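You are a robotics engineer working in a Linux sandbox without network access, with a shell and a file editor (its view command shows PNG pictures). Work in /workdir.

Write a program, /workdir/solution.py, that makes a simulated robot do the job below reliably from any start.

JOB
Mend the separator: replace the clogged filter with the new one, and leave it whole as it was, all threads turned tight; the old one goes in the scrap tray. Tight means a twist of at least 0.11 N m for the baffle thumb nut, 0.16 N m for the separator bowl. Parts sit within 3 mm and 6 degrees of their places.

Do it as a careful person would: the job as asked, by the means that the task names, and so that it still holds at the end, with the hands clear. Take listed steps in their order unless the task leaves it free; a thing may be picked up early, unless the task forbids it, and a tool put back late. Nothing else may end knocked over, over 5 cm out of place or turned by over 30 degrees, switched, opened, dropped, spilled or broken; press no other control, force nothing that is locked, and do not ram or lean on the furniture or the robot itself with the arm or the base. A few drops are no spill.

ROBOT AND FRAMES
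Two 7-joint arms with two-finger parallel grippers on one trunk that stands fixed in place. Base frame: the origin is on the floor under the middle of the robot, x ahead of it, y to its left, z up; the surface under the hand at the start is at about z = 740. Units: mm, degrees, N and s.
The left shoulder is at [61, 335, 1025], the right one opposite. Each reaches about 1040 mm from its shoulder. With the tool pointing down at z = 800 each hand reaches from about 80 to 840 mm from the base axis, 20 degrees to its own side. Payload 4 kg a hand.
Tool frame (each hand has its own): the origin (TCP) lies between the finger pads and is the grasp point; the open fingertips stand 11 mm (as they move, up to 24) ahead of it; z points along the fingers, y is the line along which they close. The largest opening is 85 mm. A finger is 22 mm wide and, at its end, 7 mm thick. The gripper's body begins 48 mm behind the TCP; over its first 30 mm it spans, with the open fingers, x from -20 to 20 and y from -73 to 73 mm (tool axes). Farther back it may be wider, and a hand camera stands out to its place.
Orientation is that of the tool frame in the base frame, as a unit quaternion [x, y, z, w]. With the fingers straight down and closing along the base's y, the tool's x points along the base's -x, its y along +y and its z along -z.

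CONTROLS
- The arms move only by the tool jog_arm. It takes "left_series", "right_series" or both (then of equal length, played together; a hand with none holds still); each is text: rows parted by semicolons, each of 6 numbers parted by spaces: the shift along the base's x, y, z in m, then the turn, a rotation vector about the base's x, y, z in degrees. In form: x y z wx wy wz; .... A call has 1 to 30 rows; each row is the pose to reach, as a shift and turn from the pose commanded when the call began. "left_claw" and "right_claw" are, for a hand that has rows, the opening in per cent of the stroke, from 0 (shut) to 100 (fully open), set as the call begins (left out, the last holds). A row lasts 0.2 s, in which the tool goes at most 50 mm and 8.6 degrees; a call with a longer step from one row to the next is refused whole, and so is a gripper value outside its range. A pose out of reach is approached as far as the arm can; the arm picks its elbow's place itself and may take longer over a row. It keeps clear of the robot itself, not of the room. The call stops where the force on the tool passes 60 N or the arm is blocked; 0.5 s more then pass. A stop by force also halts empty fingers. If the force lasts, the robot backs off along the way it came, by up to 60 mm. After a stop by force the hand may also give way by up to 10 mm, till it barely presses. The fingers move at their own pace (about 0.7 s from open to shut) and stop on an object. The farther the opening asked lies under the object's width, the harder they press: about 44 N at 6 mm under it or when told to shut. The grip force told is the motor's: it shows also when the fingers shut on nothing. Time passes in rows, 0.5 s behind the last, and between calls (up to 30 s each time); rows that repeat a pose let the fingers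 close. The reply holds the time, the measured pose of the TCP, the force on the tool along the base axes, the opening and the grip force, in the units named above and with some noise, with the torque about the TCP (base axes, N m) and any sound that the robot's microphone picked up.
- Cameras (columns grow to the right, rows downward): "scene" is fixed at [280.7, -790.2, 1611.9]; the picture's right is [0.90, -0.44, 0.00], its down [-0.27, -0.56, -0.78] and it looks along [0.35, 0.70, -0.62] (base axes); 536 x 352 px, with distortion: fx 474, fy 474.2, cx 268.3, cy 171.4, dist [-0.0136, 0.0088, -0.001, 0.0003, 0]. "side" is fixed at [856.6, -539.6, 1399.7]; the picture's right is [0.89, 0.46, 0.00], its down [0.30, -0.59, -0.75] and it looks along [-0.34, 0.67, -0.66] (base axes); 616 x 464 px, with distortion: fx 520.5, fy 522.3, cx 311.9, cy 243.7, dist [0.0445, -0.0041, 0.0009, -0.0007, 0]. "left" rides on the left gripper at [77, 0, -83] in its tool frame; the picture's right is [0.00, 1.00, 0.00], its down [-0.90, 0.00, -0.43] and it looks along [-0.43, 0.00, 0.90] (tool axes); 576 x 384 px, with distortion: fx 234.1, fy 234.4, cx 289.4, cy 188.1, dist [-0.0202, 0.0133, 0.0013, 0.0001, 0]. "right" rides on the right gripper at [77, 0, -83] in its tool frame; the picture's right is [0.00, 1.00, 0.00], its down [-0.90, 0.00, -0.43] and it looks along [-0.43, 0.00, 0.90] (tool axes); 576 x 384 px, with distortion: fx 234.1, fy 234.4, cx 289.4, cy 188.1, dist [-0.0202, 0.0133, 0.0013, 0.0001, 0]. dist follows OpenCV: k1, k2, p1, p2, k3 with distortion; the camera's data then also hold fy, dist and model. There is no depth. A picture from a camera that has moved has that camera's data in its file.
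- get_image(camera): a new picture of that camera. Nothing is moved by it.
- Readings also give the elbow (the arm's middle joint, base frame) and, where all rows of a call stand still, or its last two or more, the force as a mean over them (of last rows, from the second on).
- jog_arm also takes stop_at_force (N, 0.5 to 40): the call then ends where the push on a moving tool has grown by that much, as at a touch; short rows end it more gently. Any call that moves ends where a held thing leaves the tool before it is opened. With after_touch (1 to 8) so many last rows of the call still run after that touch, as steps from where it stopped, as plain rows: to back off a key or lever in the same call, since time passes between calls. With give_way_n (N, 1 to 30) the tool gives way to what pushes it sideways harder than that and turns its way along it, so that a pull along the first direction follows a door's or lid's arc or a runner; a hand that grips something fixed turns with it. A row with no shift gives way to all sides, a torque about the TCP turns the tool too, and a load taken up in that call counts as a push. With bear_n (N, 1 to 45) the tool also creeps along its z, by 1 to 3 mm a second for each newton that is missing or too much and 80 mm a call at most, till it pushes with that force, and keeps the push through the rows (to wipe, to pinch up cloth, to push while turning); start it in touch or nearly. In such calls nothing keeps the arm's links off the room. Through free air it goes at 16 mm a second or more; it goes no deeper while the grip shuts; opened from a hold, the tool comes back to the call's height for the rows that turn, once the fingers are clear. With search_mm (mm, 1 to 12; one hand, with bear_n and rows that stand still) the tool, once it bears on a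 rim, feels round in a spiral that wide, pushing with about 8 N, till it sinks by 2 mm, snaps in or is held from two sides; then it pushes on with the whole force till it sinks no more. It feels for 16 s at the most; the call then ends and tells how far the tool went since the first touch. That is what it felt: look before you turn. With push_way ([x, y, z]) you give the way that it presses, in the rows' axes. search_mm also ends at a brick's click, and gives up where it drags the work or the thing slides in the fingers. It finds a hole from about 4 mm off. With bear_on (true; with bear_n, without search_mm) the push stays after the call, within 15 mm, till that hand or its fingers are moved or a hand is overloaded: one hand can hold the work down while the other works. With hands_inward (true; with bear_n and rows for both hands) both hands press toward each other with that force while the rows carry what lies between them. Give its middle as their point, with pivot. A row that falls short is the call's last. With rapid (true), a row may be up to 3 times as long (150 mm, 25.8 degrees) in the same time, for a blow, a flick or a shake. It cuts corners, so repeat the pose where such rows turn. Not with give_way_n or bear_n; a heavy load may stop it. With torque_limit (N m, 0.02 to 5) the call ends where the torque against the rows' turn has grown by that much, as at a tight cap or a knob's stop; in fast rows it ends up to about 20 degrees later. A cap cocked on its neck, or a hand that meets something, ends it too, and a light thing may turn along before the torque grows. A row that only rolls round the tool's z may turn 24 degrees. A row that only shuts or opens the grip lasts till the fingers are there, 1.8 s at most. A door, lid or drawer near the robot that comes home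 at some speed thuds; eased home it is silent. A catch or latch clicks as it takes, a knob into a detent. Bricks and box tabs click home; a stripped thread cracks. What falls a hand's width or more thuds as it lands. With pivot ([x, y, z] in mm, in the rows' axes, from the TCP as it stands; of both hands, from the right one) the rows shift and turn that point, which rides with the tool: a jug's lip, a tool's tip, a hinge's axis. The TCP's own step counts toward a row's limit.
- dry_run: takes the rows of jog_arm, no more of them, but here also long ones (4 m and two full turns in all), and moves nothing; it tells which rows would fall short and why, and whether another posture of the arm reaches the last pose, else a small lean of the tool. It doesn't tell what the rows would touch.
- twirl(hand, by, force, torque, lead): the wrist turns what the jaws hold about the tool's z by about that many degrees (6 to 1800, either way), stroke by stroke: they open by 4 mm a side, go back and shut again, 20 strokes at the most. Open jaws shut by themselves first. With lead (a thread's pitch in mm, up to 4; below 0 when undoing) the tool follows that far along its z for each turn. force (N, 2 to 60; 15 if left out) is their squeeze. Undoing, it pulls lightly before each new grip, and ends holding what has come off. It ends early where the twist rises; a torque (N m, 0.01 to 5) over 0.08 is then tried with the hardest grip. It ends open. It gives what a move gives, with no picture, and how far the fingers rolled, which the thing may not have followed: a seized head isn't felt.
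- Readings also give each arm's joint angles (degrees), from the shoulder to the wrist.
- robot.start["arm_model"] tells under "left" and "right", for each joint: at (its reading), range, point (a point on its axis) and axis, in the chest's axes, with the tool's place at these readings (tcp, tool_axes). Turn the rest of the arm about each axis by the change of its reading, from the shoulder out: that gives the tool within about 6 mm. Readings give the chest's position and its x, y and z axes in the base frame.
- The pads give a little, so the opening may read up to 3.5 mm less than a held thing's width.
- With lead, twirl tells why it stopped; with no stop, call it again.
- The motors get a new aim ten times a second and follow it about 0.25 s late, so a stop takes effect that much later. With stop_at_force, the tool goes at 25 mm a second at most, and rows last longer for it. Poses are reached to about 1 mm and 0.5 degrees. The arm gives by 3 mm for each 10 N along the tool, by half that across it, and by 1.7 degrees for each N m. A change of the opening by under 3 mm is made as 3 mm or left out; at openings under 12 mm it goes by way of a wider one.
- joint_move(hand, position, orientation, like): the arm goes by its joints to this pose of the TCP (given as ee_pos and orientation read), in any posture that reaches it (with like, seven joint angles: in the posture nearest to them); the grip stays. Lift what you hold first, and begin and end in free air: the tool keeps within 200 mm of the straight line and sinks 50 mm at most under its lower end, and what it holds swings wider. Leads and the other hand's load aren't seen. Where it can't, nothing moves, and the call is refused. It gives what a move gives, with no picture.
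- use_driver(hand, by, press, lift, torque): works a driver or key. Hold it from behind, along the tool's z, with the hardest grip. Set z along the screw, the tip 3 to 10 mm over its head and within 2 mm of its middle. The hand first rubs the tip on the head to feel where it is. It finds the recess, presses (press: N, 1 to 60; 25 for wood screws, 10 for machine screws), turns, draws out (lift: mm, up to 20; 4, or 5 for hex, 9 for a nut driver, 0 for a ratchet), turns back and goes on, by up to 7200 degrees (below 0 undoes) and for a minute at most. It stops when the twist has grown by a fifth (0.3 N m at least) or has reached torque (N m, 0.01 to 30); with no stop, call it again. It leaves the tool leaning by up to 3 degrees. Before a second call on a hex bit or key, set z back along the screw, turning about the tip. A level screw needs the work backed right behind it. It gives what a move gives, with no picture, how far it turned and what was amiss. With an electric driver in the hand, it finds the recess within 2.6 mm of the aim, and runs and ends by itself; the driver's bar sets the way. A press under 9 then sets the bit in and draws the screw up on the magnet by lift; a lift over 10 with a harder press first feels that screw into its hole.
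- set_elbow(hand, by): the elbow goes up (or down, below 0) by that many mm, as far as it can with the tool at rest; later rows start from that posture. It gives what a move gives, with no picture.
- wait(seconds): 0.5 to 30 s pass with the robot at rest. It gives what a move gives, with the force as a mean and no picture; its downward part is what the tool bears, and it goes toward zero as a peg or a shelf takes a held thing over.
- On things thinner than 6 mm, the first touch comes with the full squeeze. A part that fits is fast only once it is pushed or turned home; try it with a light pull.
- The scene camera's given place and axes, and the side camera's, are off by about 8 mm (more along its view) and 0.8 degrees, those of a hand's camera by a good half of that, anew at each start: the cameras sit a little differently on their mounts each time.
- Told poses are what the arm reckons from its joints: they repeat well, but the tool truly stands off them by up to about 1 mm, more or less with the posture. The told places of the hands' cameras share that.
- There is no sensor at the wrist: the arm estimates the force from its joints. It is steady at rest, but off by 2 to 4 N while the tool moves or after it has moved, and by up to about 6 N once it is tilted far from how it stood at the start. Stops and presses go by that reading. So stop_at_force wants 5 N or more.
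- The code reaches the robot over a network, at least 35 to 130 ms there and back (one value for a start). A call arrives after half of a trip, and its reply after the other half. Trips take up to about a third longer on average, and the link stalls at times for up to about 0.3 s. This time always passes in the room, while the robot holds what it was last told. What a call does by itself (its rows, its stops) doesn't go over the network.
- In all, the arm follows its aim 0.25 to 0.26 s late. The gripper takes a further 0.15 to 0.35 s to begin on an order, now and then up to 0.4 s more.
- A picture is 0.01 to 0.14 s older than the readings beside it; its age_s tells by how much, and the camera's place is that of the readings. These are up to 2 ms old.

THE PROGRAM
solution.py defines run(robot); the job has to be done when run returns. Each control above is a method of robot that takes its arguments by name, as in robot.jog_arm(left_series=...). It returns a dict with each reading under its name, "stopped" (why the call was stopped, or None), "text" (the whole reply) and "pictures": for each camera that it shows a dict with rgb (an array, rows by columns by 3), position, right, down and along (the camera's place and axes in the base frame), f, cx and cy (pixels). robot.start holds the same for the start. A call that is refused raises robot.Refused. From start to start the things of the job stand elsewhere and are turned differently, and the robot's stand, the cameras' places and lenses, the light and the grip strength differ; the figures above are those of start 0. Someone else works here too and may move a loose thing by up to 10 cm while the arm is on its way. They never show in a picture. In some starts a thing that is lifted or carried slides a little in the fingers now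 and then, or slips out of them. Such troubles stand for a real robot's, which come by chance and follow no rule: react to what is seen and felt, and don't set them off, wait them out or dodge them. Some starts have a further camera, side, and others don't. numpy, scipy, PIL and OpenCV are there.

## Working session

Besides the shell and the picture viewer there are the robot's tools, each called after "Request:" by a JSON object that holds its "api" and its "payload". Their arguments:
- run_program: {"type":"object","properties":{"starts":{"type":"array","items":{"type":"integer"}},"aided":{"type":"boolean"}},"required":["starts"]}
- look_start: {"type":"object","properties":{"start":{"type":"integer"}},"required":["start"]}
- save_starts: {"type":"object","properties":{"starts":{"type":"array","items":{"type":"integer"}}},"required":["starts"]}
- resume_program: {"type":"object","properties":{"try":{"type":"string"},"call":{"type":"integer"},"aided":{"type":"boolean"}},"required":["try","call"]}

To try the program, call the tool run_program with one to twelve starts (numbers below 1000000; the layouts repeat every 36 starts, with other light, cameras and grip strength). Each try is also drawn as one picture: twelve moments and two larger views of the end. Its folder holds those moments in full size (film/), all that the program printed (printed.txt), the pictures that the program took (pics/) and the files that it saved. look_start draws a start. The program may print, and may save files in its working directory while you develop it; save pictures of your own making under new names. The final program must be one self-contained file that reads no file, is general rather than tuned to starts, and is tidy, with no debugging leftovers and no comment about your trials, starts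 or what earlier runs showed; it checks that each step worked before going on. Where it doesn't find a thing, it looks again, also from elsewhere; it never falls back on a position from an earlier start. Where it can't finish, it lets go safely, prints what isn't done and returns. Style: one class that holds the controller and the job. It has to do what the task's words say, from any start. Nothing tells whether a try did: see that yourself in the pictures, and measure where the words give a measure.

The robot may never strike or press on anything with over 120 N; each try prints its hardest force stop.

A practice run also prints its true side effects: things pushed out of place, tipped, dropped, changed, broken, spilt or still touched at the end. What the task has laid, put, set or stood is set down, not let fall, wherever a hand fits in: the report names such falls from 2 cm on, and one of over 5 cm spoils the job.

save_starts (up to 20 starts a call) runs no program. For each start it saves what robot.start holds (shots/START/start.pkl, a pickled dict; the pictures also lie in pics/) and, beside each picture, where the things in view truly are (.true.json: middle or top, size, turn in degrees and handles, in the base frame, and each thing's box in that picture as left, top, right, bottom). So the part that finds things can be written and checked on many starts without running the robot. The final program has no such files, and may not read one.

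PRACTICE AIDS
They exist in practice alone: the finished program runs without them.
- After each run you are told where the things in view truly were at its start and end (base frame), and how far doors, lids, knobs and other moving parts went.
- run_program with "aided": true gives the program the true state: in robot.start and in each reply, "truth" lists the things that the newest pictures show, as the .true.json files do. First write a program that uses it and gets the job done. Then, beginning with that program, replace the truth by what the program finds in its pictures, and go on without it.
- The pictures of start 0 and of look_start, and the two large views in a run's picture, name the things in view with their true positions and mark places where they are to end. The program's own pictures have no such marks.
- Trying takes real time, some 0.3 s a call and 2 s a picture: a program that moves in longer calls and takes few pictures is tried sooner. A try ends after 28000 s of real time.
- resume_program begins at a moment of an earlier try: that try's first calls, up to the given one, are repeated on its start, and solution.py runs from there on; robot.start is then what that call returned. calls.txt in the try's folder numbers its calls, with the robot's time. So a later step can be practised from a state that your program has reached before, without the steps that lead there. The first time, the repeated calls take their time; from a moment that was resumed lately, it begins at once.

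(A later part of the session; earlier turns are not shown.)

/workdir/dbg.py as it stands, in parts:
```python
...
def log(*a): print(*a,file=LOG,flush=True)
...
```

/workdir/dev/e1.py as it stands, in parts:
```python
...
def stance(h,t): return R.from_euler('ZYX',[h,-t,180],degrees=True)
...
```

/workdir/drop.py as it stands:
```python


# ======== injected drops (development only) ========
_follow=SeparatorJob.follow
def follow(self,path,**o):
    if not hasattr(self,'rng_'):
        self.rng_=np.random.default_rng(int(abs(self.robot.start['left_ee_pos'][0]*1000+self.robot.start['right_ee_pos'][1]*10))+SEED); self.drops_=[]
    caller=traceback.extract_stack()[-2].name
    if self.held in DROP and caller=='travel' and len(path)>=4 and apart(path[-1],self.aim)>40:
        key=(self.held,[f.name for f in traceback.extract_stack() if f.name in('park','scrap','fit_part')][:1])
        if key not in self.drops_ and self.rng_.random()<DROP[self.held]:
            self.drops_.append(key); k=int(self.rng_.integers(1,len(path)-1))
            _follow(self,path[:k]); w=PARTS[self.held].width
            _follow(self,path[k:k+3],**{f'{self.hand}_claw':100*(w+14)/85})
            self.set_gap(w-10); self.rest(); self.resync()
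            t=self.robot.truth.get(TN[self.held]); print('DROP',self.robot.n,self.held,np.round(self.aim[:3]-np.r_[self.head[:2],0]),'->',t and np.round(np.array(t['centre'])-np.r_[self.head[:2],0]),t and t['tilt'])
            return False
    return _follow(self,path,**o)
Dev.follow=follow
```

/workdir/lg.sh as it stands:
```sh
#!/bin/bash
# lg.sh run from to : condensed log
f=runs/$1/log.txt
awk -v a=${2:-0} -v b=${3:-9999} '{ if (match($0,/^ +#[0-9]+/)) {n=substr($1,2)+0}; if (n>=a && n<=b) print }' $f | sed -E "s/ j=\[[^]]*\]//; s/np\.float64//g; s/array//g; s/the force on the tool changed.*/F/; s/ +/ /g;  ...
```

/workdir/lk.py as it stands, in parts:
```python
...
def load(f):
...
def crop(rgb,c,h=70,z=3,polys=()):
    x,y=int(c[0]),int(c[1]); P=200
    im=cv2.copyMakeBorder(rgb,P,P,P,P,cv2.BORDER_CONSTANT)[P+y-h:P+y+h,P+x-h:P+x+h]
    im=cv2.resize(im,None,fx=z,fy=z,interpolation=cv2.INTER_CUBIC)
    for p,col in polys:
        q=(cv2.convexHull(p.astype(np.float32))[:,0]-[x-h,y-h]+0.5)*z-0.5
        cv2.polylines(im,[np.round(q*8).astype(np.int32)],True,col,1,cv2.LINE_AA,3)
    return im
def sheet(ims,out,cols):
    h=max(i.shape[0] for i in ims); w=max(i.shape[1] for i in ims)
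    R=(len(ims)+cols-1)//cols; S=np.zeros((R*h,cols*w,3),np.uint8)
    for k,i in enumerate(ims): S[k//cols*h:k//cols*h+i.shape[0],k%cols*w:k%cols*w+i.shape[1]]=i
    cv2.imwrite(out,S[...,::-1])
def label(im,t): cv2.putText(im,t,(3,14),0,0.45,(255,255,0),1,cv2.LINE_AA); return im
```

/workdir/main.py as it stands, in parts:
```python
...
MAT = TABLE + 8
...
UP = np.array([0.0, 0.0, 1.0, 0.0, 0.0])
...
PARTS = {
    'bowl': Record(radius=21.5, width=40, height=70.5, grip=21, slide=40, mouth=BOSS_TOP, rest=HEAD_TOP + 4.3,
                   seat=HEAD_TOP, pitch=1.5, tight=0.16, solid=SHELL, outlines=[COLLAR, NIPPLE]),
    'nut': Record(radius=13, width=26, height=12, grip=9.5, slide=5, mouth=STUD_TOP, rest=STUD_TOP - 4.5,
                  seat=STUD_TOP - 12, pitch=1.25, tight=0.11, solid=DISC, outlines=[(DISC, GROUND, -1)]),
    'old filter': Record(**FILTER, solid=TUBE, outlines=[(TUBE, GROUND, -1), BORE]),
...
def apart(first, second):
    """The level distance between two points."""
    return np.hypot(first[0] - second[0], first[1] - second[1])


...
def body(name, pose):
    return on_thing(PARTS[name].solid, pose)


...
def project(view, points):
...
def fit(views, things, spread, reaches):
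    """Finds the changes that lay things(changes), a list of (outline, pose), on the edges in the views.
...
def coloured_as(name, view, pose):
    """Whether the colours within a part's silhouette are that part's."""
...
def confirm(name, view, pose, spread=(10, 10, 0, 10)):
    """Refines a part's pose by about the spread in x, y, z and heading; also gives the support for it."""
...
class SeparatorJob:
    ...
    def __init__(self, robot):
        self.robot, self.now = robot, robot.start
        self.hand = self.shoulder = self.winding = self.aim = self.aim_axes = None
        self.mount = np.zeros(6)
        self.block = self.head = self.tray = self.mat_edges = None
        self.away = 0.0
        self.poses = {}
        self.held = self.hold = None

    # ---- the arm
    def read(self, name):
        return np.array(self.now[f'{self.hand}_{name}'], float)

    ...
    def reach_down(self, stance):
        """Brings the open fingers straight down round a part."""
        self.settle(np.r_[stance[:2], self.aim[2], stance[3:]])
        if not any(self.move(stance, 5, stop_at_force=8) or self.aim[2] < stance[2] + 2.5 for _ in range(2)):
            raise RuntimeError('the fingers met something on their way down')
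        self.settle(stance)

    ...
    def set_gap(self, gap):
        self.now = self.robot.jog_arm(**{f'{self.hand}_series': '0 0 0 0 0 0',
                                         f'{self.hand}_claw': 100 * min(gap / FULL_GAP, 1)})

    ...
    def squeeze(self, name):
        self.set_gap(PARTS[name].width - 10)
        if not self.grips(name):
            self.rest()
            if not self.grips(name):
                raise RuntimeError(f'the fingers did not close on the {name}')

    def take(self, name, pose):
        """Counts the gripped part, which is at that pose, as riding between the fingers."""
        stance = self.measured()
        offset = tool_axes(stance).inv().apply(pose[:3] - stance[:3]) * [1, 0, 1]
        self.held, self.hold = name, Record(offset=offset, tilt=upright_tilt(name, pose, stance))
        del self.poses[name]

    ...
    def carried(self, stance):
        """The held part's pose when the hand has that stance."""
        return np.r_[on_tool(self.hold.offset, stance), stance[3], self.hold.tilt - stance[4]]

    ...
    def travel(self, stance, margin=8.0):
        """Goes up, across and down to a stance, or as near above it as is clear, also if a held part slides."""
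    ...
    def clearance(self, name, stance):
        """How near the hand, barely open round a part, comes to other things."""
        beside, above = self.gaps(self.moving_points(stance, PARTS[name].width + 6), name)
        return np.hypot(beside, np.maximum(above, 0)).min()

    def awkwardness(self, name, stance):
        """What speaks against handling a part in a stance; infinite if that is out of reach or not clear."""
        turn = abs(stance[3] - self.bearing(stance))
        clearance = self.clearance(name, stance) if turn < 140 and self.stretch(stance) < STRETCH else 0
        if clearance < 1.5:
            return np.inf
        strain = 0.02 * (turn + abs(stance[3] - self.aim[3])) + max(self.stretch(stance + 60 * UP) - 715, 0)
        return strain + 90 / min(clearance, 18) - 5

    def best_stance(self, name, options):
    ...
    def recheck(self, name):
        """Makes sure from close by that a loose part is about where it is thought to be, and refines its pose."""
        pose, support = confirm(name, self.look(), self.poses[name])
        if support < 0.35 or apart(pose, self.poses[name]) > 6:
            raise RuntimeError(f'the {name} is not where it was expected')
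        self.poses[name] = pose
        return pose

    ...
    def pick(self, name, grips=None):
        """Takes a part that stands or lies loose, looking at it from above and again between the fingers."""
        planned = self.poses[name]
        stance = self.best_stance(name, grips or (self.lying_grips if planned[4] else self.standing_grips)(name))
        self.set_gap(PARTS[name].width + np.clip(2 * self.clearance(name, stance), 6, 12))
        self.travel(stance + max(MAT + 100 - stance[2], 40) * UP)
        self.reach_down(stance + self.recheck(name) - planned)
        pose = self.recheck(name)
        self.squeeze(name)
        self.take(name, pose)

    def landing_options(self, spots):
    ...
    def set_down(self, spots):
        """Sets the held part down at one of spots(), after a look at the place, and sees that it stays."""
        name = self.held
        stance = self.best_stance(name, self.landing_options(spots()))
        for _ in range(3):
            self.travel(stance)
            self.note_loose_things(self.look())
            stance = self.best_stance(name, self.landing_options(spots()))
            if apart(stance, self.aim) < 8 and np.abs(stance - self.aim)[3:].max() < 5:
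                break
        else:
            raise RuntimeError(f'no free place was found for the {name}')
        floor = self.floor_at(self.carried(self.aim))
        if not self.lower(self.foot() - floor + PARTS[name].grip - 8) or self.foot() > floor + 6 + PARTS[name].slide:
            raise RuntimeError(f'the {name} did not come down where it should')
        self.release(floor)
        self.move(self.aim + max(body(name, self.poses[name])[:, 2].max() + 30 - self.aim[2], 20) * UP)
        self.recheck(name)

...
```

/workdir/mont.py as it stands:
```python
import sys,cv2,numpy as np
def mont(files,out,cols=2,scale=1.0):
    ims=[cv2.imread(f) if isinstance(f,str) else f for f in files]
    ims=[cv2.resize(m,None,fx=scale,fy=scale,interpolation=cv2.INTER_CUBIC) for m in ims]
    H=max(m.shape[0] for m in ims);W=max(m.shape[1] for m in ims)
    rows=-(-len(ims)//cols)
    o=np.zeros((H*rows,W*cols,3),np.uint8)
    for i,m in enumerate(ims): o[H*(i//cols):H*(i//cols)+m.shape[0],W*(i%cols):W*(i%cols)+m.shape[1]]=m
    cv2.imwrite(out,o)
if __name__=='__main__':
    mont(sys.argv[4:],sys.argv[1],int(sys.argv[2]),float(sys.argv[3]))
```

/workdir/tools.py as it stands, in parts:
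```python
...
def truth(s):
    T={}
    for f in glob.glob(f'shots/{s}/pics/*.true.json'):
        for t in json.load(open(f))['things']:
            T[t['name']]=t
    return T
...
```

```bash
cd /workdir && W=260 ./lg.sh 025_start5 322 368 | grep -v '^ #' ; echo; W=260 ./lg.sh 025_start10 194 232 | grep -v '^ #'; cat lk.py t17.py
```

```text
!! 324 RuntimeError('the nut slipped out of the fingers')
> let_go [] call 324
< let_go [] None 
> locate ['nut', 0] call 327
> inspect ['nut'] call 327
 LOOK 331 [614.3 50.5 864.9 -74.89 -0.02] [('bowl', [505.0, 50.0, 783.0], 0), ('nut', [540.0, 49.0, 754.0], 180), ('old filter', [615.0, 280.0, 765.0], 0), ('new filter', [614.0, 51.0, 807.0], 0)]
< refind_head [] None [614.86 50.28 784. 89.95 0. ]
< seen_on_stud ['nut'] None 
 LOOK 334 [615. 49.9 864.6 5.16 0.1 ] [('bowl', [505.0, 50.0, 783.0], 0), ('nut', [540.0, 49.0, 754.0], 180), ('old filter', [615.0, 280.0, 765.0], 0), ('new filter', [614.0, 51.0, 807.0], 0)]
< refind_head [] None [614.87 50.34 784. 89.91 0. ]
< seen_on_stud ['nut'] None 
< inspect ['nut'] None 
 LOOK 339 [530.7 50.9 883.8 0.12 20.15] [('bowl', [505.0, 50.0, 783.0], 0), ('nut', [540.0, 49.0, 754.0], 180), ('old filter', [615.0, 280.0, 765.0], 0), ('new filter', [614.0, 51.0, 807.0], 0)]
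< note_loose_things [] None ({'bowl': ([505.63, 50.38, 783.25, 0. , 0. ]), 'old filter': ([614.86, 280.05, 765. , 0. , 0. ]), 'new filter': ([614.71, 50.56, 807. , 0. , 0. ]), 'nut': ([541.36, 49.37, 754. , 0. , 0. ])}, ([614., 282., 770., 90., 0.]))
< locate ['nut', 0] None 
> fit_part ['nut'] call 339
> pick ['nut'] call 339
< best_stance ['nut'] [546.3 49.37 775.73 -0.07 -18. ] 
 LOOK 343 [546.1 49.1 848.3 -0.14 -17.95] [('bowl', [505.0, 50.0, 783.0], 0), ('nut', [540.0, 49.0, 754.0], 180), ('old filter', [615.0, 280.0, 765.0], 0), ('new filter', [614.0, 51.0, 807.0], 0)]
< recheck ['nut'] [540.83 49.28 754. 0. 0. ] 
 LOOK 349 [545.7 48.7 775.9 -0.14 -17.95] [('bowl', [505.0, 50.0, 783.0], 0), ('nut', [540.0, 49.0, 754.0], 180), ('old filter', [615.0, 280.0, 765.0], 0), ('new filter', [614.0, 51.0, 807.0], 0)]
!! 349 RuntimeError('the nut is not where it was expected')
> let_go [] call 349
< let_go [] None 
> locate ['nut', 35] call 352
 LOOK 356 [471.8 1.9 883.6 34.97 19.86] [('bowl', [505.0, 50.0, 783.0], 0), ('nut', [540.0, 49.0, 754.0], 180), ('old filter', [615.0, 280.0, 765.0], 0), ('new filter', [614.0, 51.0, 807.0], 0)]
< note_loose_things [] None ({'bowl': ([505.63, 50.38, 783.25, 0. , 0. ]), 'old filter': ([614.86, 280.05, 765. , 0. , 0. ]), 'new filter': ([614.71, 50.56, 807. , 0. , 0. ]), 'nut': ([540.38, 48.59, 754. , 0. , 0. ])}, ([614., 282., 770., 90., 0.]))
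< locate ['nut', 35] None 
> fit_part ['nut'] call 356
> pick ['nut'] call 356
< best_stance ['nut'] [545.33 48.58 775.73 -0.07 -18. ] 
 LOOK 360 [545.1 48.8 847.6 -0.08 -17.83] [('bowl', [505.0, 50.0, 783.0], 0), ('nut', [540.0, 49.0, 754.0], 180), ('old filter', [615.0, 280.0, 765.0], 0), ('new filter', [614.0, 51.0, 807.0], 0)]
< recheck ['nut'] [540.6 49.36 754. 0. 0. ] 
 LOOK 366 [545.2 49.5 775.7 -0.08 -17.95] [('bowl', [505.0, 50.0, 783.0], 0), ('nut', [540.0, 49.0, 754.0], 180), ('old filter', [615.0, 280.0, 765.0], 0), ('new filter', [614.0, 51.0, 807.0], 0)]
!! 366 RuntimeError('the nut is not where it was expected')
> let_go [] call 366

!! 196 RuntimeError('the old filter slipped out of the fingers')
> let_go [] call 196
< let_go [] None 
> locate ['old filter', 0] call 199
 LOOK 203 [534.3 161.2 883.7 0.12 20.15] [('bowl', [585.0, -121.0, 783.0], 0), ('nut', [512.0, -27.0, 754.0], 0), ('old filter', [651.0, 148.0, 759.0], 90), ('new filter', [699.0, -101.0, 761.0], 0)]
< note_loose_things [] None ({'new filter': ([ 700.05, -100.37, 761. , 0. , 0. ]), 'bowl': ([ 585.91, -120.33, 783.25, 0. , 0. ]), 'nut': ([512.24, -26.56, 754. , 0. , 0. ]), 'old filter': ([651.17, 148.01, 759. , 199.85, 90. ])}, ([616., 230., 770., 90., 0.])
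< locate ['old filter', 0] None 
> scrap ['old filter'] call 203
> pick ['old filter'] call 203
< best_stance ['old filter'] [653.81 134.82 772.41 109.85 55. ] 
 LOOK 207 [654. 134.6 847.6 110.01 55.07] [('bowl', [585.0, -121.0, 783.0], 0), ('nut', [512.0, -27.0, 754.0], 0), ('old filter', [651.0, 148.0, 759.0], 90), ('new filter', [699.0, -101.0, 761.0], 0)]
< recheck ['old filter'] [650.77 148.33 759. 198.91 90. ] 
 LOOK 213 [653.6 134.7 772.3 108.89 55.14] [('bowl', [585.0, -121.0, 783.0], 0), ('nut', [512.0, -27.0, 754.0], 0), ('old filter', [650.0, 149.0, 759.0], 90), ('new filter', [699.0, -101.0, 761.0], 0)]
!! 213 RuntimeError('the old filter is not where it was expected')
> let_go [] call 213
< let_go [] None 
> locate ['old filter', 35] call 216
 LOOK 220 [581.7 100.2 883.8 35.17 19.77] [('bowl', [585.0, -121.0, 783.0], 0), ('nut', [512.0, -27.0, 754.0], 0), ('old filter', [650.0, 149.0, 759.0], 90), ('new filter', [699.0, -101.0, 761.0], 0)]
< note_loose_things [] None ({'new filter': ([ 700.05, -100.37, 761. , 0. , 0. ]), 'bowl': ([ 585.91, -120.33, 783.25, 0. , 0. ]), 'nut': ([512.24, -26.56, 754. , 0. , 0. ]), 'old filter': ([650.5 , 148.08, 759. , 198.19, 90. ])}, ([616., 230., 770., 90., 0.])
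< locate ['old filter', 35] None 
> scrap ['old filter'] call 220
> pick ['old filter'] call 220
< best_stance ['old filter'] [652.75 134.82 772.41 108.19 55. ] 
 LOOK 224 [652.7 134.9 848. 108.23 54.99] [('bowl', [585.0, -121.0, 783.0], 0), ('nut', [512.0, -27.0, 754.0], 0), ('old filter', [650.0, 149.0, 759.0], 90), ('new filter', [699.0, -101.0, 761.0], 0)]
< recheck ['old filter'] [650.36 148.53 759. 196.63 90. ] 
 LOOK 230 [653. 135.2 772.9 106.91 54.61] [('bowl', [585.0, -121.0, 783.0], 0), ('nut', [512.0, -27.0, 754.0], 0), ('old filter', [649.0, 149.0, 759.0], 90), ('new filter', [699.0, -101.0, 761.0], 0)]
!! 230 RuntimeError('the old filter is not where it was expected')
> let_go [] call 230
import pickle, glob, sys, numpy as np, cv2, importlib
import main
from main import *
from mont import mont
np.set_printoptions(precision=2, suppress=True, linewidth=220)
TN={'bowl':'separator bowl','nut':'baffle thumb nut','old filter':'clogged filter','new filter':'new filter'}
class U(pickle.Unpickler):
    def find_class(s,m,n):
        try: return super().find_class(m,n)
        except Exception: return getattr(main,n)
def load(f):
    d=U(open(f,'rb')).load()
    pic=d['pic']; pic['rgb']=cv2.imdecode(pic['rgb'],cv2.IMREAD_COLOR)
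    job=SeparatorJob.__new__(SeparatorJob); job.__dict__.update(d['state'])
    if not hasattr(job,'mat_edges'): job.mat_edges=np.array([job.mat_edge-300,job.mat_edge])
    class R:
        def get_image(s,camera): return {'pictures':{camera:pic}}
        def wait(s,seconds): return job.now
    job.robot=R(); job.check_hold=lambda:None
    view=SeparatorJob.look(job)
    return Record(job=job,view=view,pic=pic,truth={k:d['truth'].get(n) for k,n in TN.items()},alltruth=d['truth'],stack=d['stack'],f=f)
def crop(rgb,c,h=70,z=3,polys=()):
    x,y=int(c[0]),int(c[1]); P=200
    im=cv2.copyMakeBorder(rgb,P,P,P,P,cv2.BORDER_CONSTANT)[P+y-h:P+y+h,P+x-h:P+x+h]
    im=cv2.resize(im,None,fx=z,fy=z,interpolation=cv2.INTER_CUBIC)
    for p,col in polys:
        q=(cv2.convexHull(p.astype(np.float32))[:,0]-[x-h,y-h]+0.5)*z-0.5
        cv2.polylines(im,[np.round(q*8).astype(np.int32)],True,col,1,cv2.LINE_AA,3)
    return im
def sheet(ims,out,cols):
    h=max(i.shape[0] for i in ims); w=max(i.shape[1] for i in ims)
    R=(len(ims)+cols-1)//cols; S=np.zeros((R*h,cols*w,3),np.uint8)
    for k,i in enumerate(ims): S[k//cols*h:k//cols*h+i.shape[0],k%cols*w:k%cols*w+i.shape[1]]=i
    cv2.imwrite(out,S[...,::-1])
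def label(im,t): cv2.putText(im,t,(3,14),0,0.45,(255,255,0),1,cv2.LINE_AA); return im
from lk import *
# errors (tool x,y) of high and low rechecks in pick
for f in sorted(glob.glob(f'runs/{sys.argv[1]}/look*.pkl')):
    d=U(open(f,'rb')).load()
    if d['stack'][-2:]!=['pick','recheck']: continue
    d=load(f); j=d.job; st=j.measured()
    n=min(j.poses,key=lambda k:apart(j.poses[k],st)+100*j.on_stud(j.poses[k])); P=j.poses[n]
    if n!=sys.argv[2] or not d.truth[n]: continue
    p,s=confirm(n,d.view,P); e=p[:2]-d.truth[n]['centre'][:2]
    print(f[5:-4] if st[2]>810 else '   low',np.array([e@direction(st[3])[:2],e@direction(st[3]+90)[:2]]),round(s,2),round(st[4]),end='' if st[2]>810 else '\n')
```

```bash
cd /workdir && cat > t19.py <<'E'
from lk import *
ims=[]
for a in sys.argv[1:]:
    run,n,name=a.split(':')
    d=load(f'runs/{run}/look{int(n):03d}.pkl'); j=d.job; P=j.poses[name]
    p,s=confirm(name,d.view,P); print(a,P,p,s,coloured_as(name,d.view,p),d.truth[name] and d.truth[name]['centre'])
    px=project(d.view,body(name,P))
    rgb=d.pic['rgb'].copy(); 
    ims.append(label(crop(rgb,px.mean(0),90,2.5,[(px,(255,0,0)),(project(d.view,body(name,p)),(0,255,0))]),a))
    ims.append(crop((rgb*(0.4+0.6*d.view.clear[...,None])).astype(np.uint8),px.mean(0),90,2.5))
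sheet(ims,'pics/fit.png',4)
E
python3 t19.py 025_start5:349:nut 025_start5:366:nut "025_start10:213:old filter" "025_start10:230:old filter"
```

```text
025_start5:349:nut [540.83  49.28 754.     0.     0.  ] [540.92  50.12 754.     0.     0.  ] 0.15178571428571427 True [540.0, 49.0, 754.0]
025_start5:366:nut [540.6   49.36 754.     0.     0.  ] [538.44  50.1  754.     0.     0.  ] 0.15315315315315314 True [540.0, 49.0, 754.0]
025_start10:213:old filter [650.77 148.33 759.   198.91  90.  ] [649.02 147.71 759.   200.49  90.  ] 0.303951367781155 True [650.0, 149.0, 759.0]
025_start10:230:old filter [650.36 148.53 759.   196.63  90.  ] [650.64 148.81 759.   194.91  90.  ] 0.2588686481303931 True [649.0, 149.0, 759.0]
```

View /workdir/pics/fit.png

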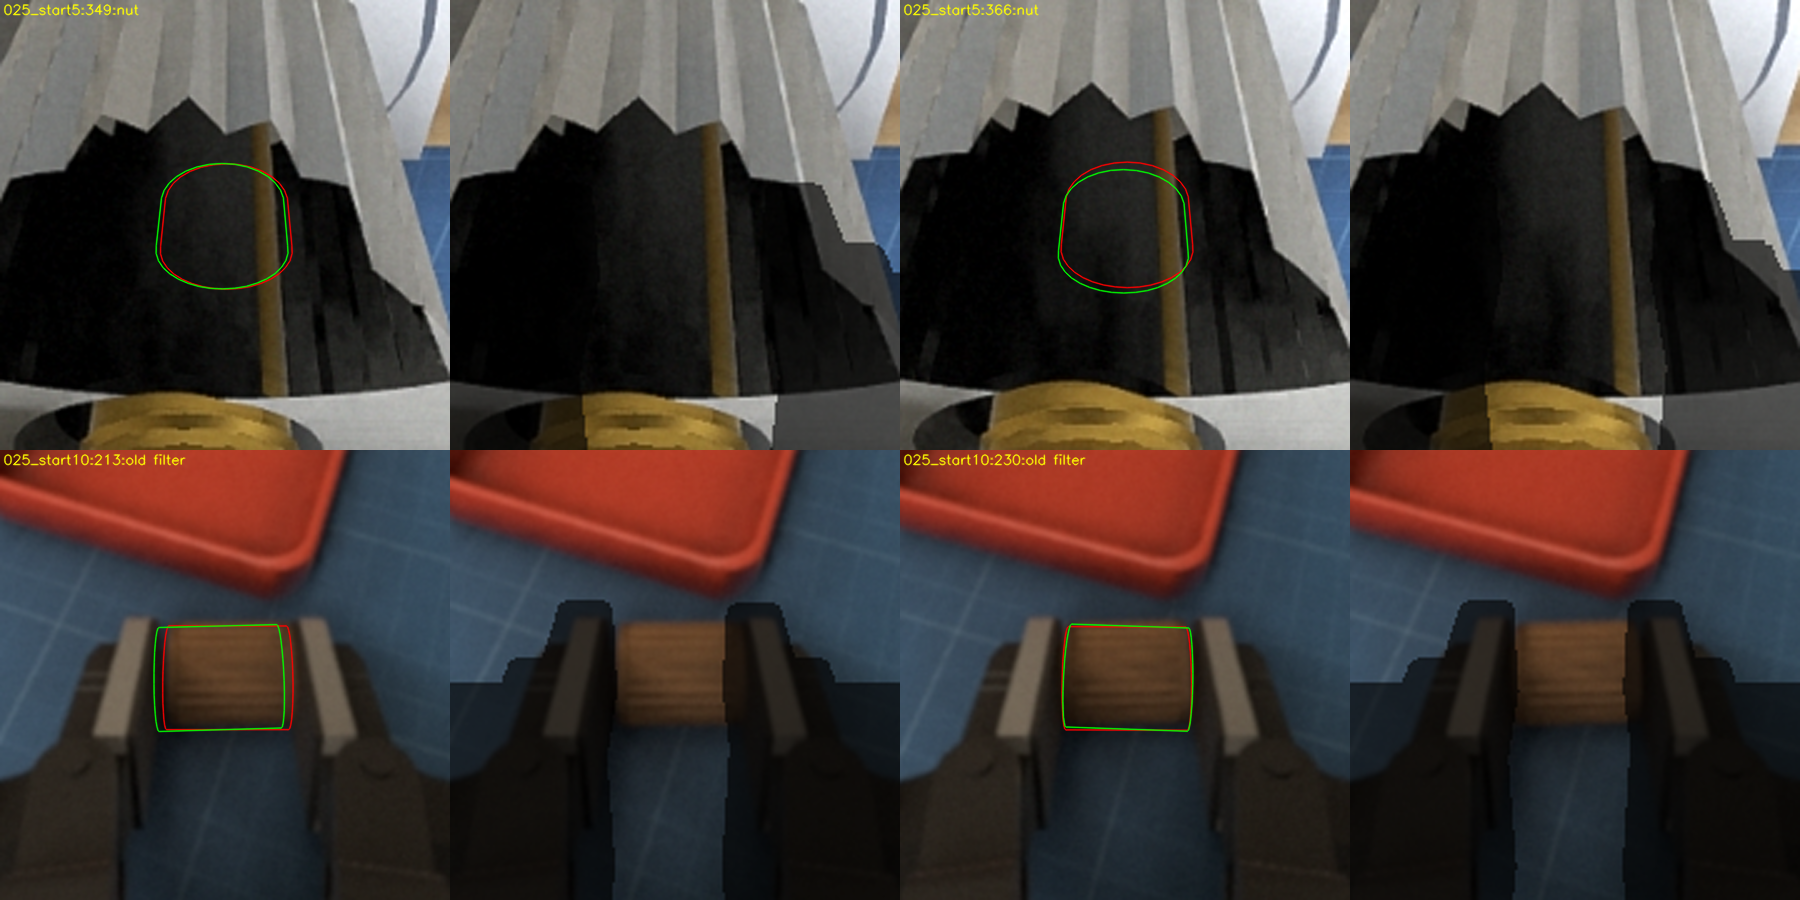

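```bash
cd /workdir && W=230 ./lg.sh 025_start3 202 240 | grep -v '^ #' | sed -E "s/\[\('.*//"; W=230 ./lg.sh 025_start10 282 314 | sed -E "s/\[\('.*//" | tail -22
```

```text
!! 202 RuntimeError('the old filter slipped out of the fingers')
> let_go [] call 202
< let_go [] None 
> locate ['old filter', 0] call 205
 LOOK 209 [632.3 -44.9 883.9 0.02 19.92] 
< note_loose_things [] None ({'new filter': ([ 748.48, -313.96, 761. , 0. , 0. ]), 'bowl': ([ 610.02, -152.55, 783.25, 0. , 0. ]), 'nut': ([ 687.66, -258.06, 754. , 0. , 0. ]), 'old filter': ([725.03, -78.24, 761. , 0. , 0. ])}, (
< locate ['old filter', 0] None 
> scrap ['old filter'] call 209
> pick ['old filter'] call 209
< best_stance ['old filter'] [725.03 -78.24 779.24 75.07 0. ] 
 LOOK 213 [724.5 -78.7 848. 74.89 0.04] 
< recheck ['old filter'] [724.66 -78.06 761. 0. 0. ] 
 LOOK 221 [725. -78.5 778.7 75.46 0.02] 
< recheck ['old filter'] [724.89 -77.69 761. 0. 0. ] 
< take ['old filter'] None (([ 0.75, -0. , 17.7 ]), (0.0))
< pick ['old filter'] None 
> set_down [] call 222
< best_stance ['old filter'] [709.73 76.85 784.16 15.07 12.02] 
 LOOK 226 [709.2 76.9 811.6 14.87 12.21] 
< note_loose_things [] None ({'new filter': ([ 748.48, -313.96, 761. , 0. , 0. ]), 'bowl': ([ 610.02, -152.55, 783.25, 0. , 0. ]), 'nut': ([ 687.66, -258.06, 754. , 0. , 0. ])}, ([718., 78., 770., 90., 0.]))
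< best_stance ['old filter'] [714.17 75.79 784.16 30.07 12.02] 
 LOOK 229 [713.9 76.4 811.4 29.93 12.28] 
< note_loose_things [] None ({'new filter': ([ 748.48, -313.96, 761. , 0. , 0. ]), 'bowl': ([ 610.02, -152.55, 783.25, 0. , 0. ]), 'nut': ([ 687.66, -258.06, 754. , 0. , 0. ])}, ([714., 78., 770., 90., 0.]))
< best_stance ['old filter'] [709.73 76.85 784.16 15.07 12.02] 
 LOOK 232 [709.8 76.9 811.4 14.99 12.08] 
< note_loose_things [] None ({'new filter': ([ 748.48, -313.96, 761. , 0. , 0. ]), 'bowl': ([ 610.02, -152.55, 783.25, 0. , 0. ]), 'nut': ([ 687.66, -258.06, 754. , 0. , 0. ])}, ([718., 78., 770., 90., 0.]))
< best_stance ['old filter'] [714.17 75.79 784.16 30.07 12.02] 
!! 232 RuntimeError('no free place was found for the old filter')
> let_go [] call 232
> set_down [] call 232
< best_stance ['old filter'] [626.07 -63.34 778.7 30.07 0.02] 
!! 239 RuntimeError('the old filter slipped out of the fingers')
> let_go [] call 239
 #304 wait[] t=542.4 p=[648.5, 135.3, 772.3] F=[-1.3, 0.2, -1.6] Tz=-0.02 gap=28.3/0.0 
 LOOK 305 [648.5 135.3 772.3 106.8 55.07] 
< recheck ['old filter'] [644.22 147.76 759. 196.04 90. ] 
 #306 jog_arm[1] t=543.9 p=[648.6, 135.2, 772.4] F=[-0.8, 0.5, -0.4] Tz=0.02 gap=26.0/36.7 {claw: 14.11} 
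< take ['old filter'] None (([-3.38, -0. , 18.56]), (-34.9))
< pick ['old filter'] None 
> set_down [] call 306
< best_stance ['old filter'] [602.6 229.99 779.67 180.03 -34.93] 
 #307 jog_arm[3] t=545.2 p=[648.3, 135.4, 816.1] F=[-0.8, 0.7, -1.9] Tz=-0.02 gap=26.0/36.9 {} ['HOLD old [-0.7 0.5 0.2] tilt 90']
 #308 jog_arm[18] t=546.7 p=[640.2, 148.8, 820.8] F=[1.2, -1.4, -1.8] Tz=0.14 gap=26.0/37.0 {} ['HOLD old [-0.3 0.4 0.7] tilt 90', 'right hand out of reach, approached as far as the arm can: row 3 (row 3: joint 4 at its end (1 is 
!! 308 RuntimeError('the arm could not get to where it had to')
> let_go [] call 308
> set_down [] call 308
< best_stance ['old filter'] [521.06 101.03 775.67 120.03 -34.93] 
 #309 jog_arm[4] t=549.0 p=[596.7, 131.5, 814.7] F=[0.9, 0.3, -0.1] Tz=0.1 gap=26.0/37.2 {} ['HOLD old [-1. 0.5 0.6] tilt 90']
 #310 jog_arm[3] t=550.3 p=[565.0, 118.8, 814.8] F=[1.0, -0.8, -1.1] Tz=-0.07 gap=36.4/0.0 {claw: 42.35} ['HOLD old [36.9 23.9 33.6] tilt 90']
 #311 jog_arm[1] t=551.5 p=[564.2, 118.1, 814.7] F=[0.9, -0.6, -1.7] Tz=-0.06 gap=11.6/0.2 {claw: 14.11} ['HOLD old [37.1 24.9 33.5] tilt 90']
 #312 wait[] t=552.7 p=[564.2, 118.1, 814.6] F=[0.9, -0.6, -1.7] Tz=-0.07 gap=11.6/0.0 ['HOLD old [37. 25. 33.4] tilt 90']
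 #313 wait[] t=553.8 p=[564.2, 118.1, 814.6] F=[0.8, -0.6, -1.7] Tz=-0.07 gap=11.6/0.0 ['HOLD old [37. 25. 33.4] tilt 90']
 #314 jog_arm[1] t=555.0 p=[564.2, 118.1, 814.6] F=[0.9, -0.6, -1.8] Tz=-0.07 gap=34.5/0.0 {claw: 40.0} 
!! 314 RuntimeError('the old filter slipped out of the fingers')
> let_go [] call 314
```

```bash
cd /workdir && python3 - <<'E'
s=open('main.py').read()
def rep(a,b):
    global s
    assert s.count(a)==1,(s.count(a),a)
    s=s.replace(a,b)
rep("""        self.poses = {}
        self.held = self.hold = None
""","""        self.poses, self.failed_grips = {}, []
        self.held = self.hold = None
""")
rep("""        return strain + 90 / min(clearance, 18) - 5
""","""        failures = sum(np.abs(stance - failed).max() < 25 for failed in self.failed_grips)
        return strain + 30 * failures + 90 / min(clearance, 18) - 5
""")
rep("""        self.set_gap(PARTS[name].width + np.clip(2 * self.clearance(name, stance), 6, 12))
        self.travel(stance + max(MAT + 100 - stance[2], 40) * UP)
        self.reach_down(stance + self.recheck(name) - planned)
        pose = self.recheck(name)
        self.squeeze(name)
        self.take(name, pose)
""","""        self.failed_grips.append(stance)
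        self.set_gap(PARTS[name].width + np.clip(2 * self.clearance(name, stance), 6, 12))
        self.travel(stance + max(MAT + 100 - stance[2], 40) * UP)
        self.reach_down(stance + self.recheck(name) - planned)
        # From this low the part may be hidden; the squeeze then tells whether it is there.
        with suppress(RuntimeError):
            self.recheck(name)
        self.squeeze(name)
        self.take(name, self.poses[name])
        self.failed_grips.clear()
""")
rep("""            if apart(stance, self.aim) < 8 and np.abs(stance - self.aim)[3:].max() < 5:
                break
        else:
            raise RuntimeError(f'no free place was found for the {name}')
""","""            if apart(self.carried(stance), self.carried(self.aim)) < 10:
                break
        else:
            raise RuntimeError(f'no free place was found for the {name}')
        self.travel(stance)
""")
open('main.py','w').write(s)
E
sed -i "s/    if not hasattr(job,'mat_edges')/    job.__dict__.setdefault('failed_grips',[])\n    if not hasattr(job,'mat_edges')/" lk.py
(cat main.py dbg.py drop.py; echo "SEED=0; DROP={'new filter':1,'old filter':0.7,'nut':0.5,'bowl':0.4}") > solution.py && python3 -c "import ast;ast.parse(open('solution.py').read())"
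```

```text
(no output)
```

Request:
{"api": "run_program", "payload": {"starts": [5,10,15,16,17,18], "aided": true}}

```text
start 5: the program ran to its end; ended at 1280 s after 765 calls; force stops 0; side effects: none; picture: runs/026_start5/film.png
truly, at the start (base frame, mm): new filter middle [714.0, 50.0, 761.0], turned -76.0 degrees; baffle thumb nut middle [615.0, 50.0, 826.0], turned -90.0 degrees; separator bowl middle [615.0, 50.0, 820.0], turned -90.0 degrees; clogged filter middle [615.0, 50.0, 807.0], turned -90.0 degrees; trap scrap top [615.0, 280.0, 752.0], turned -90.0 degrees; scrap tray middle [615.0, 280.0, 759.0], turned -90.0 degrees; separator head middle [615.0, 50.0, 790.0], turned -90.0 degrees; separator project board middle [605.0, 50.0, 752.0], turned -90.0 degrees
truly, at the end (base frame, mm): new filter middle [615.0, 50.0, 807.0], turned 164.0 degrees; baffle thumb nut middle [615.0, 50.0, 826.0], turned -65.0 degrees; separator bowl middle [615.0, 50.0, 820.0], turned 41.0 degrees; clogged filter middle [618.0, 282.0, 765.0], turned -14.0 degrees; trap scrap top [615.0, 280.0, 752.0], turned -90.0 degrees; separator head middle [615.0, 50.0, 790.0], turned -89.0 degrees; separator project board middle [605.0, 50.0, 752.0], turned -90.0 degrees; scrap tray middle [615.0, 280.0, 759.0], turned -90.0 degrees; separator leaflet middle [882.0, 48.0, 873.0], turned -90.0 degrees
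DROP 176 nut [-80.  80. 798.] -> [-73.  71. 754.] 0
!! 178 the nut slipped out of the fingers
DROP 205 old filter [ -0.  93. 841.] -> [ -1.  59. 761.] 0
!! 207 the old filter slipped out of the fingers
DROP 259 new filter [ 13.   1. 882.] -> [127.   5. 761.] 0
!! 261 the new filter slipped out of the fingers
DROP 332 nut [ -1.   0. 870.] -> [-110.  101.  754.] 180
!! 334 the nut slipped out of the fingers
!! 565 the nut did not screw down tight
The filter is replaced; the nut and the bowl are tight.
cpu 30

start 10: the program ran to its end; ended at 910 s after 525 calls; force stops 0; side effects: none; picture: runs/026_start10/film.png
truly, at the start (base frame, mm): new filter middle [699.0, -101.0, 761.0], turned -77.0 degrees; baffle thumb nut middle [615.0, 0.0, 826.0], turned -90.0 degrees; separator bowl middle [615.0, 0.0, 820.0], turned -90.0 degrees; clogged filter middle [615.0, 0.0, 807.0], turned -90.0 degrees; trap scrap top [615.0, 230.0, 752.0], turned -90.0 degrees; separator head middle [615.0, 0.0, 790.0], turned -90.0 degrees; separator project board middle [605.0, 0.0, 752.0], turned -90.0 degrees; scrap tray middle [615.0, 230.0, 759.0], turned -90.0 degrees
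truly, at the end (base frame, mm): new filter middle [616.0, 1.0, 807.0], turned -49.0 degrees; baffle thumb nut middle [616.0, 0.0, 826.0], turned -152.0 degrees; separator bowl middle [616.0, 0.0, 820.0], turned 82.0 degrees; clogged filter middle [616.0, 229.0, 763.0], turned -150.0 degrees; trap scrap top [616.0, 231.0, 752.0], turned -90.0 degrees; separator head middle [616.0, 0.0, 790.0], turned -89.0 degrees; separator project board middle [606.0, 0.0, 752.0], turned -90.0 degrees; scrap tray middle [616.0, 231.0, 759.0], turned -90.0 degrees; separator leaflet middle [888.0, 79.0, 873.0], turned -90.0 degrees
DROP 199 old filter [ -3. 157. 822.] -> [ 33. 147. 759.] 90
!! 201 the old filter slipped out of the fingers
!! 245 the new filter is not where it was expected
!! 249 the fingers did not close on the new filter
DROP 272 new filter [  2. -49. 875.] -> [  0. -81. 761.] 0
!! 274 the new filter slipped out of the fingers
The filter is replaced; the nut and the bowl are tight.
cpu 17

start 15: the program ran to its end; ended at 930 s after 581 calls; force stops 0; side effects: none; picture: runs/026_start15/film.png
truly, at the start (base frame, mm): new filter middle [638.0, -18.0, 761.0], turned 118.0 degrees; baffle thumb nut middle [665.0, -100.0, 826.0], turned -90.0 degrees; separator bowl middle [665.0, -100.0, 820.0], turned -90.0 degrees; clogged filter middle [665.0, -100.0, 807.0], turned -90.0 degrees; trap scrap top [665.0, 130.0, 752.0], turned -90.0 degrees; scrap tray middle [665.0, 130.0, 759.0], turned -90.0 degrees; separator head middle [665.0, -100.0, 790.0], turned -90.0 degrees; separator project board middle [655.0, -100.0, 752.0], turned -90.0 degrees
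truly, at the end (base frame, mm): new filter middle [664.0, -100.0, 807.0], turned -28.0 degrees; baffle thumb nut middle [665.0, -100.0, 826.0], turned -168.0 degrees; separator bowl middle [665.0, -100.0, 820.0], turned 168.0 degrees; clogged filter middle [665.0, 131.0, 763.0], turned 105.0 degrees; trap scrap top [665.0, 131.0, 752.0], turned -90.0 degrees; separator head middle [665.0, -100.0, 790.0], turned -89.0 degrees; separator project board middle [655.0, -100.0, 752.0], turned -90.0 degrees; scrap tray middle [665.0, 131.0, 759.0], turned -90.0 degrees; separator leaflet middle [942.0, -82.0, 873.0], turned -92.0 degrees
DROP 197 old filter [ -3. 193. 821.] -> [ 64. 110. 759.] 90
!! 199 the old filter slipped out of the fingers
DROP 255 new filter [ -7.  23. 882.] -> [-41.  95. 761.] 0
!! 257 the new filter slipped out of the fingers
DROP 444 bowl [-16.  -0. 916.] -> [-213.   -0.  761.] 92
!! 446 the bowl slipped out of the fingers
The filter is replaced; the nut and the bowl are tight.
cpu 14

start 16: the program ran to its end; ended at 976 s after 565 calls; force stops 0; side effects: none; picture: runs/026_start16/film.png
truly, at the start (base frame, mm): new filter middle [616.0, -13.0, 761.0], turned -143.0 degrees; baffle thumb nut middle [665.0, -100.0, 826.0], turned -90.0 degrees; separator bowl middle [665.0, -100.0, 820.0], turned -90.0 degrees; clogged filter middle [665.0, -100.0, 807.0], turned -90.0 degrees; trap scrap top [665.0, 130.0, 752.0], turned -90.0 degrees; separator head middle [665.0, -100.0, 790.0], turned -90.0 degrees; scrap tray middle [665.0, 130.0, 759.0], turned -90.0 degrees; separator project board middle [655.0, -100.0, 752.0], turned -90.0 degrees
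truly, at the end (base frame, mm): new filter middle [666.0, -99.0, 807.0], turned -53.0 degrees; baffle thumb nut middle [666.0, -100.0, 826.0], turned -127.0 degrees; separator bowl middle [666.0, -100.0, 820.0], turned -175.0 degrees; clogged filter middle [672.0, 131.0, 765.0], turned -90.0 degrees; trap scrap top [666.0, 130.0, 752.0], turned -90.0 degrees; separator head middle [666.0, -100.0, 790.0], turned -89.0 degrees; separator project board middle [656.0, -100.0, 752.0], turned -90.0 degrees; scrap tray middle [666.0, 130.0, 759.0], turned -90.0 degrees; separator leaflet middle [931.0, -87.0, 873.0], turned -93.0 degrees
DROP 79 bowl [-60.  -0. 903.] -> [-107.    1.  769.] 92
!! 81 the bowl slipped out of the fingers
DROP 227 new filter [-14.  25. 881.] -> [-24.  37. 777.] 0
!! 229 the new filter slipped out of the fingers
DROP 429 bowl [  1.  -0. 917.] -> [-114.  -82.  769.] 92
!! 431 the bowl slipped out of the fingers
!! 472 the bowl is not where it was expected
The filter is replaced; the nut and the bowl are tight.
cpu 19

start 17: the program ran to its end; ended at 720 s after 423 calls; force stops 0; side effects: none; picture: runs/026_start17/film.png
truly, at the start (base frame, mm): new filter middle [788.0, -110.0, 761.0], turned -166.0 degrees; baffle thumb nut middle [715.0, -100.0, 826.0], turned -90.0 degrees; separator bowl middle [715.0, -100.0, 820.0], turned -90.0 degrees; clogged filter middle [715.0, -100.0, 807.0], turned -90.0 degrees; trap scrap top [715.0, 130.0, 752.0], turned -90.0 degrees; scrap tray middle [715.0, 130.0, 759.0], turned -90.0 degrees; separator head middle [715.0, -100.0, 790.0], turned -90.0 degrees; separator project board middle [705.0, -100.0, 752.0], turned -90.0 degrees
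truly, at the end (base frame, mm): new filter middle [869.0, -131.0, 753.0], turned 79.0 degrees; baffle thumb nut middle [698.0, -169.0, 754.0], turned -86.0 degrees; separator bowl middle [625.0, -101.0, 783.0], turned 164.0 degrees; clogged filter middle [720.0, 133.0, 765.0], turned -61.0 degrees; trap scrap top [716.0, 131.0, 752.0], turned -90.0 degrees; separator head middle [715.0, -100.0, 790.0], turned -90.0 degrees; separator project board middle [705.0, -100.0, 752.0], turned -90.0 degrees
DROP 79 bowl [-102.    0.  846.] -> [-91.  -1. 783.] 0
!! 81 the bowl slipped out of the fingers
DROP 168 nut [-21. -75. 804.] -> [-19. -69. 754.] 0
!! 170 the nut slipped out of the fingers
DROP 224 new filter [ -3.  -1. 882.] -> [152. -31. 753.] 180
!! 226 the new filter slipped out of the fingers
!! 254 the new filter was not found
!! 282 the new filter was not found
!! 307 the new filter was not found
!! 335 the new filter was not found
!! 363 the new filter was not found
!! 391 the new filter was not found
!! 419 the new filter was not found
Stopped: the new filter was not found. Not done: fit the new filter, screw the nut on tight, screw the bowl on tight.
cpu 60

start 18: the program ran to its end; ended at 852 s after 538 calls; force stops 0; side effects: none; picture: runs/026_start18/film.png
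truly, at the start (base frame, mm): new filter middle [612.0, -106.0, 761.0], turned 68.0 degrees; baffle thumb nut middle [665.0, -50.0, 826.0], turned -90.0 degrees; separator bowl middle [665.0, -50.0, 820.0], turned -90.0 degrees; clogged filter middle [665.0, -50.0, 807.0], turned -90.0 degrees; trap scrap top [665.0, 180.0, 752.0], turned -90.0 degrees; scrap tray middle [665.0, 180.0, 759.0], turned -90.0 degrees; separator head middle [665.0, -50.0, 790.0], turned -90.0 degrees; separator project board middle [655.0, -50.0, 752.0], turned -90.0 degrees
truly, at the end (base frame, mm): new filter middle [666.0, -49.0, 807.0], turned -162.0 degrees; baffle thumb nut middle [831.0, -114.0, 746.0], turned 176.0 degrees; separator bowl middle [564.0, -49.0, 783.0], turned 70.0 degrees; clogged filter middle [674.0, 190.0, 765.0], turned -91.0 degrees; trap scrap top [665.0, 180.0, 752.0], turned -90.0 degrees; separator head middle [666.0, -50.0, 790.0], turned -90.0 degrees; separator project board middle [655.0, -50.0, 752.0], turned -90.0 degrees
DROP 78 bowl [-110.   -0.  844.] -> [-102.    1.  783.] 0
!! 80 the bowl slipped out of the fingers
DROP 165 nut [  5. -16. 871.] -> [165. -65. 746.] 0
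!! 167 the nut slipped out of the fingers
!! 195 the nut was not found
!! 247 the old filter is not where it was expected
DROP 270 new filter [ -8. -10. 882.] -> [-61. -59. 759.] 90
!! 272 the new filter slipped out of the fingers
!! 348 the nut is not where it was expected
!! 369 the nut was not found
!! 397 the nut was not found
!! 422 the nut was not found
!! 450 the nut was not found
!! 478 the nut was not found
!! 506 the nut was not found
!! 534 the nut was not found
Stopped: the nut was not found. Not done: screw the nut on tight, screw the bowl on tight.
cpu 49
```

```bash
cd /workdir && for d in runs/0*_start*; do [ -f $d/log.txt ] || continue; python3 - $d <<'E'
import sys,re
d=sys.argv[1]
L=open(d+'/log.txt').read().split('\n')
P=open(d+'/printed.txt').read()
drops=[int(x) for x in re.findall(r'DROP (\d+)',P)]
for i,l in enumerate(L):
    m=re.match(r'!! (\d+) .*the (.*) slipped',l)
    if m and not any(0<=int(m[1])-k<=3 for k in drops):
        prev=[x for x in L[max(0,i-14):i] if x.lstrip().startswith('#')][-4:]
        print(d,m[2],m[1])
        for x in prev: print('    ',re.sub(r' F=.*gap',' gap',re.sub(r' j=\[[^]]*\]','',x)).strip()[:210])
E
done
```

```text
runs/020_start2 nut 163
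     #160 jog_arm[1] t=308.6 p=[713.7, -100.0, 868.7] gap=25.8/27.3 {} ['HOLD nut [-0.3 -0.2  0.1] tilt 0']
     #161 jog_arm[24] t=312.6 p=[635.8, -99.7, 803.5] gap=16.0/0.0 {} ['HOLD nut [ 1.6  8.  29.9] tilt 0', 'stopped in row 18 (right hand): the held thing left the tool; the commanded pose is now the measured one']
     #162 wait[] t=313.6 p=[635.8, -99.7, 803.6] gap=16.0/0.1  ['HOLD nut [ 1.6  8.  30. ] tilt 0']
     #163 jog_arm[1] t=314.8 p=[635.8, -99.7, 803.6] gap=38.1/0.0 {'right_claw': 44.70588235294118}
runs/022_start63 new filter 218
     #215 jog_arm[2] t=388.8 p=[708.6, -298.5, 809.9] gap=21.8/33.9 {} ['HOLD new [ 0.3  0.4 -0. ] tilt 0']
     #216 jog_arm[13] t=390.3 p=[711.3, -237.1, 825.8] gap=12.5/0.0 {} ['HOLD new [ 9.3 27.4 46.9] tilt 0', 'stopped in row 5 (right hand): the held thing left the tool; the commanded pose is now the measured one']
     #217 wait[] t=391.3 p=[711.3, -237.2, 825.7] gap=12.5/0.1  ['HOLD new [ 9.2 27.4 46.8] tilt 0']
     #218 jog_arm[1] t=392.5 p=[711.3, -237.2, 825.7] gap=34.6/0.0 {'right_claw': 40.0}
runs/024_start5 nut 1350
     #1347 jog_arm[3] t=2391.2 p=[615.4, 50.8, 853.6] gap=25.7/23.2 {}
     #1348 jog_arm[3] t=2392.2 p=[615.1, 51.1, 861.8] gap=15.8/0.0 {} ['HOLD nut [-0.2 -1.1 15.7] tilt 180', 'stopped in row 3 (left hand): the held thing left the tool; the commanded pose is now the measured one']
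     #1349 wait[] t=2393.3 p=[615.1, 51.0, 862.0] gap=15.8/0.0  ['HOLD nut [-0.1 -0.9 15.9] tilt 180']
     #1350 jog_arm[1] t=2394.4 p=[615.1, 51.0, 862.0] gap=38.0/0.0 {'left_claw': 44.70588235294118}
runs/024_start7 bowl 509
     #506 jog_arm[1] t=850.9 p=[532.7, -95.3, 782.4] gap=42.0/32.9 {'right_claw': 35.294117647058826}
     #507 jog_arm[5] t=853.3 p=[532.8, -95.5, 866.2] gap=30.0/0.2 {} ['HOLD bow [22.8  0.6 84.3] tilt 92', 'stopped in row 5 (right hand): the held thing left the tool; the commanded pose is now the measured one']
     #508 wait[] t=854.5 p=[532.9, -95.3, 865.9] gap=30.0/0.1  ['HOLD bow [22.5  0.7 84.1] tilt 92']
     #509 jog_arm[1] t=855.7 p=[532.9, -95.3, 865.9] gap=52.0/0.0 {'right_claw': 61.1764705882353}
runs/025_start14 bowl 77
     #74 jog_arm[3] t=139.3 p=[615.0, -0.1, 917.0] gap=40.0/31.3 {} ['HOLD bow [ 0.6 -0.7 -1. ] tilt 0']
     #75 jog_arm[24] t=144.2 p=[590.3, -94.4, 844.4] gap=29.6/0.1 {} ['HOLD bow [11.7 -0.9 59.3] tilt 0', 'stopped in row 22 (right hand): the held thing left the tool; the commanded pose is now the measured one']
     #76 wait[] t=145.2 p=[590.4, -94.4, 844.5] gap=29.6/0.0  ['HOLD bow [11.7 -1.  59.4] tilt 0']
     #77 jog_arm[1] t=146.4 p=[590.4, -94.4, 844.4] gap=51.6/0.1 {'right_claw': 61.1764705882353}
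runs/025_start14 new filter 236
     #233 jog_arm[2] t=404.5 p=[665.8, -107.9, 810.9] gap=22.0/30.7 {} ['HOLD new [0.4 0.1 0.4] tilt 0']
     #234 jog_arm[10] t=406.0 p=[639.7, -51.9, 842.4] gap=12.0/0.0 {} ['HOLD new [17.6 28.4 63. ] tilt 0', 'stopped in row 5 (right hand): the held thing left the tool; the commanded pose is now the measured one']
     #235 wait[] t=407.0 p=[639.8, -52.0, 842.5] gap=12.0/0.2  ['HOLD new [17.5 28.5 63.1] tilt 0']
     #236 jog_arm[1] t=408.2 p=[639.8, -52.1, 842.5] gap=34.0/0.1 {'right_claw': 40.0}
runs/025_start14 bowl 439
     #436 jog_arm[4] t=707.9 p=[537.7, -165.0, 844.0] gap=42.8/35.0 {} ['HOLD bow [-0.5 -0.1  1.6] tilt 92']
     #437 jog_arm[17] t=709.3 p=[547.0, -153.8, 850.1] gap=30.0/0.1 {} ['HOLD bow [-10.4  37.1  76.5] tilt 92', 'stopped in row 5 (right hand): the held thing left the tool; the commanded pose is now the measured on
     #438 wait[] t=710.4 p=[547.2, -154.2, 850.2] gap=30.0/0.1  ['HOLD bow [-2.7 55.2 75.3] tilt 92']
     #439 jog_arm[1] t=711.7 p=[547.2, -154.2, 850.2] gap=52.0/0.0 {'right_claw': 61.1764705882353}
runs/025_start14 bowl 461
     #458 jog_arm[4] t=737.1 p=[599.1, -181.9, 843.2] gap=42.8/34.9 {} ['HOLD bow [-0.5  0.5  0.7] tilt 92']
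     #459 jog_arm[17] t=742.7 p=[574.2, -127.6, 838.3] gap=30.0/0.1 {} ['HOLD bow [-53.8  10.2  24.6] tilt 17', 'stopped in row 17 (right hand): the held thing left the tool; the commanded pose is now the measured o
     #460 wait[] t=743.8 p=[574.1, -127.4, 838.3] gap=30.0/0.0  ['HOLD bow [-53.8  10.5  24.6] tilt 17']
     #461 jog_arm[1] t=744.9 p=[574.0, -127.4, 838.2] gap=52.0/0.1 {'right_claw': 61.1764705882353}
```

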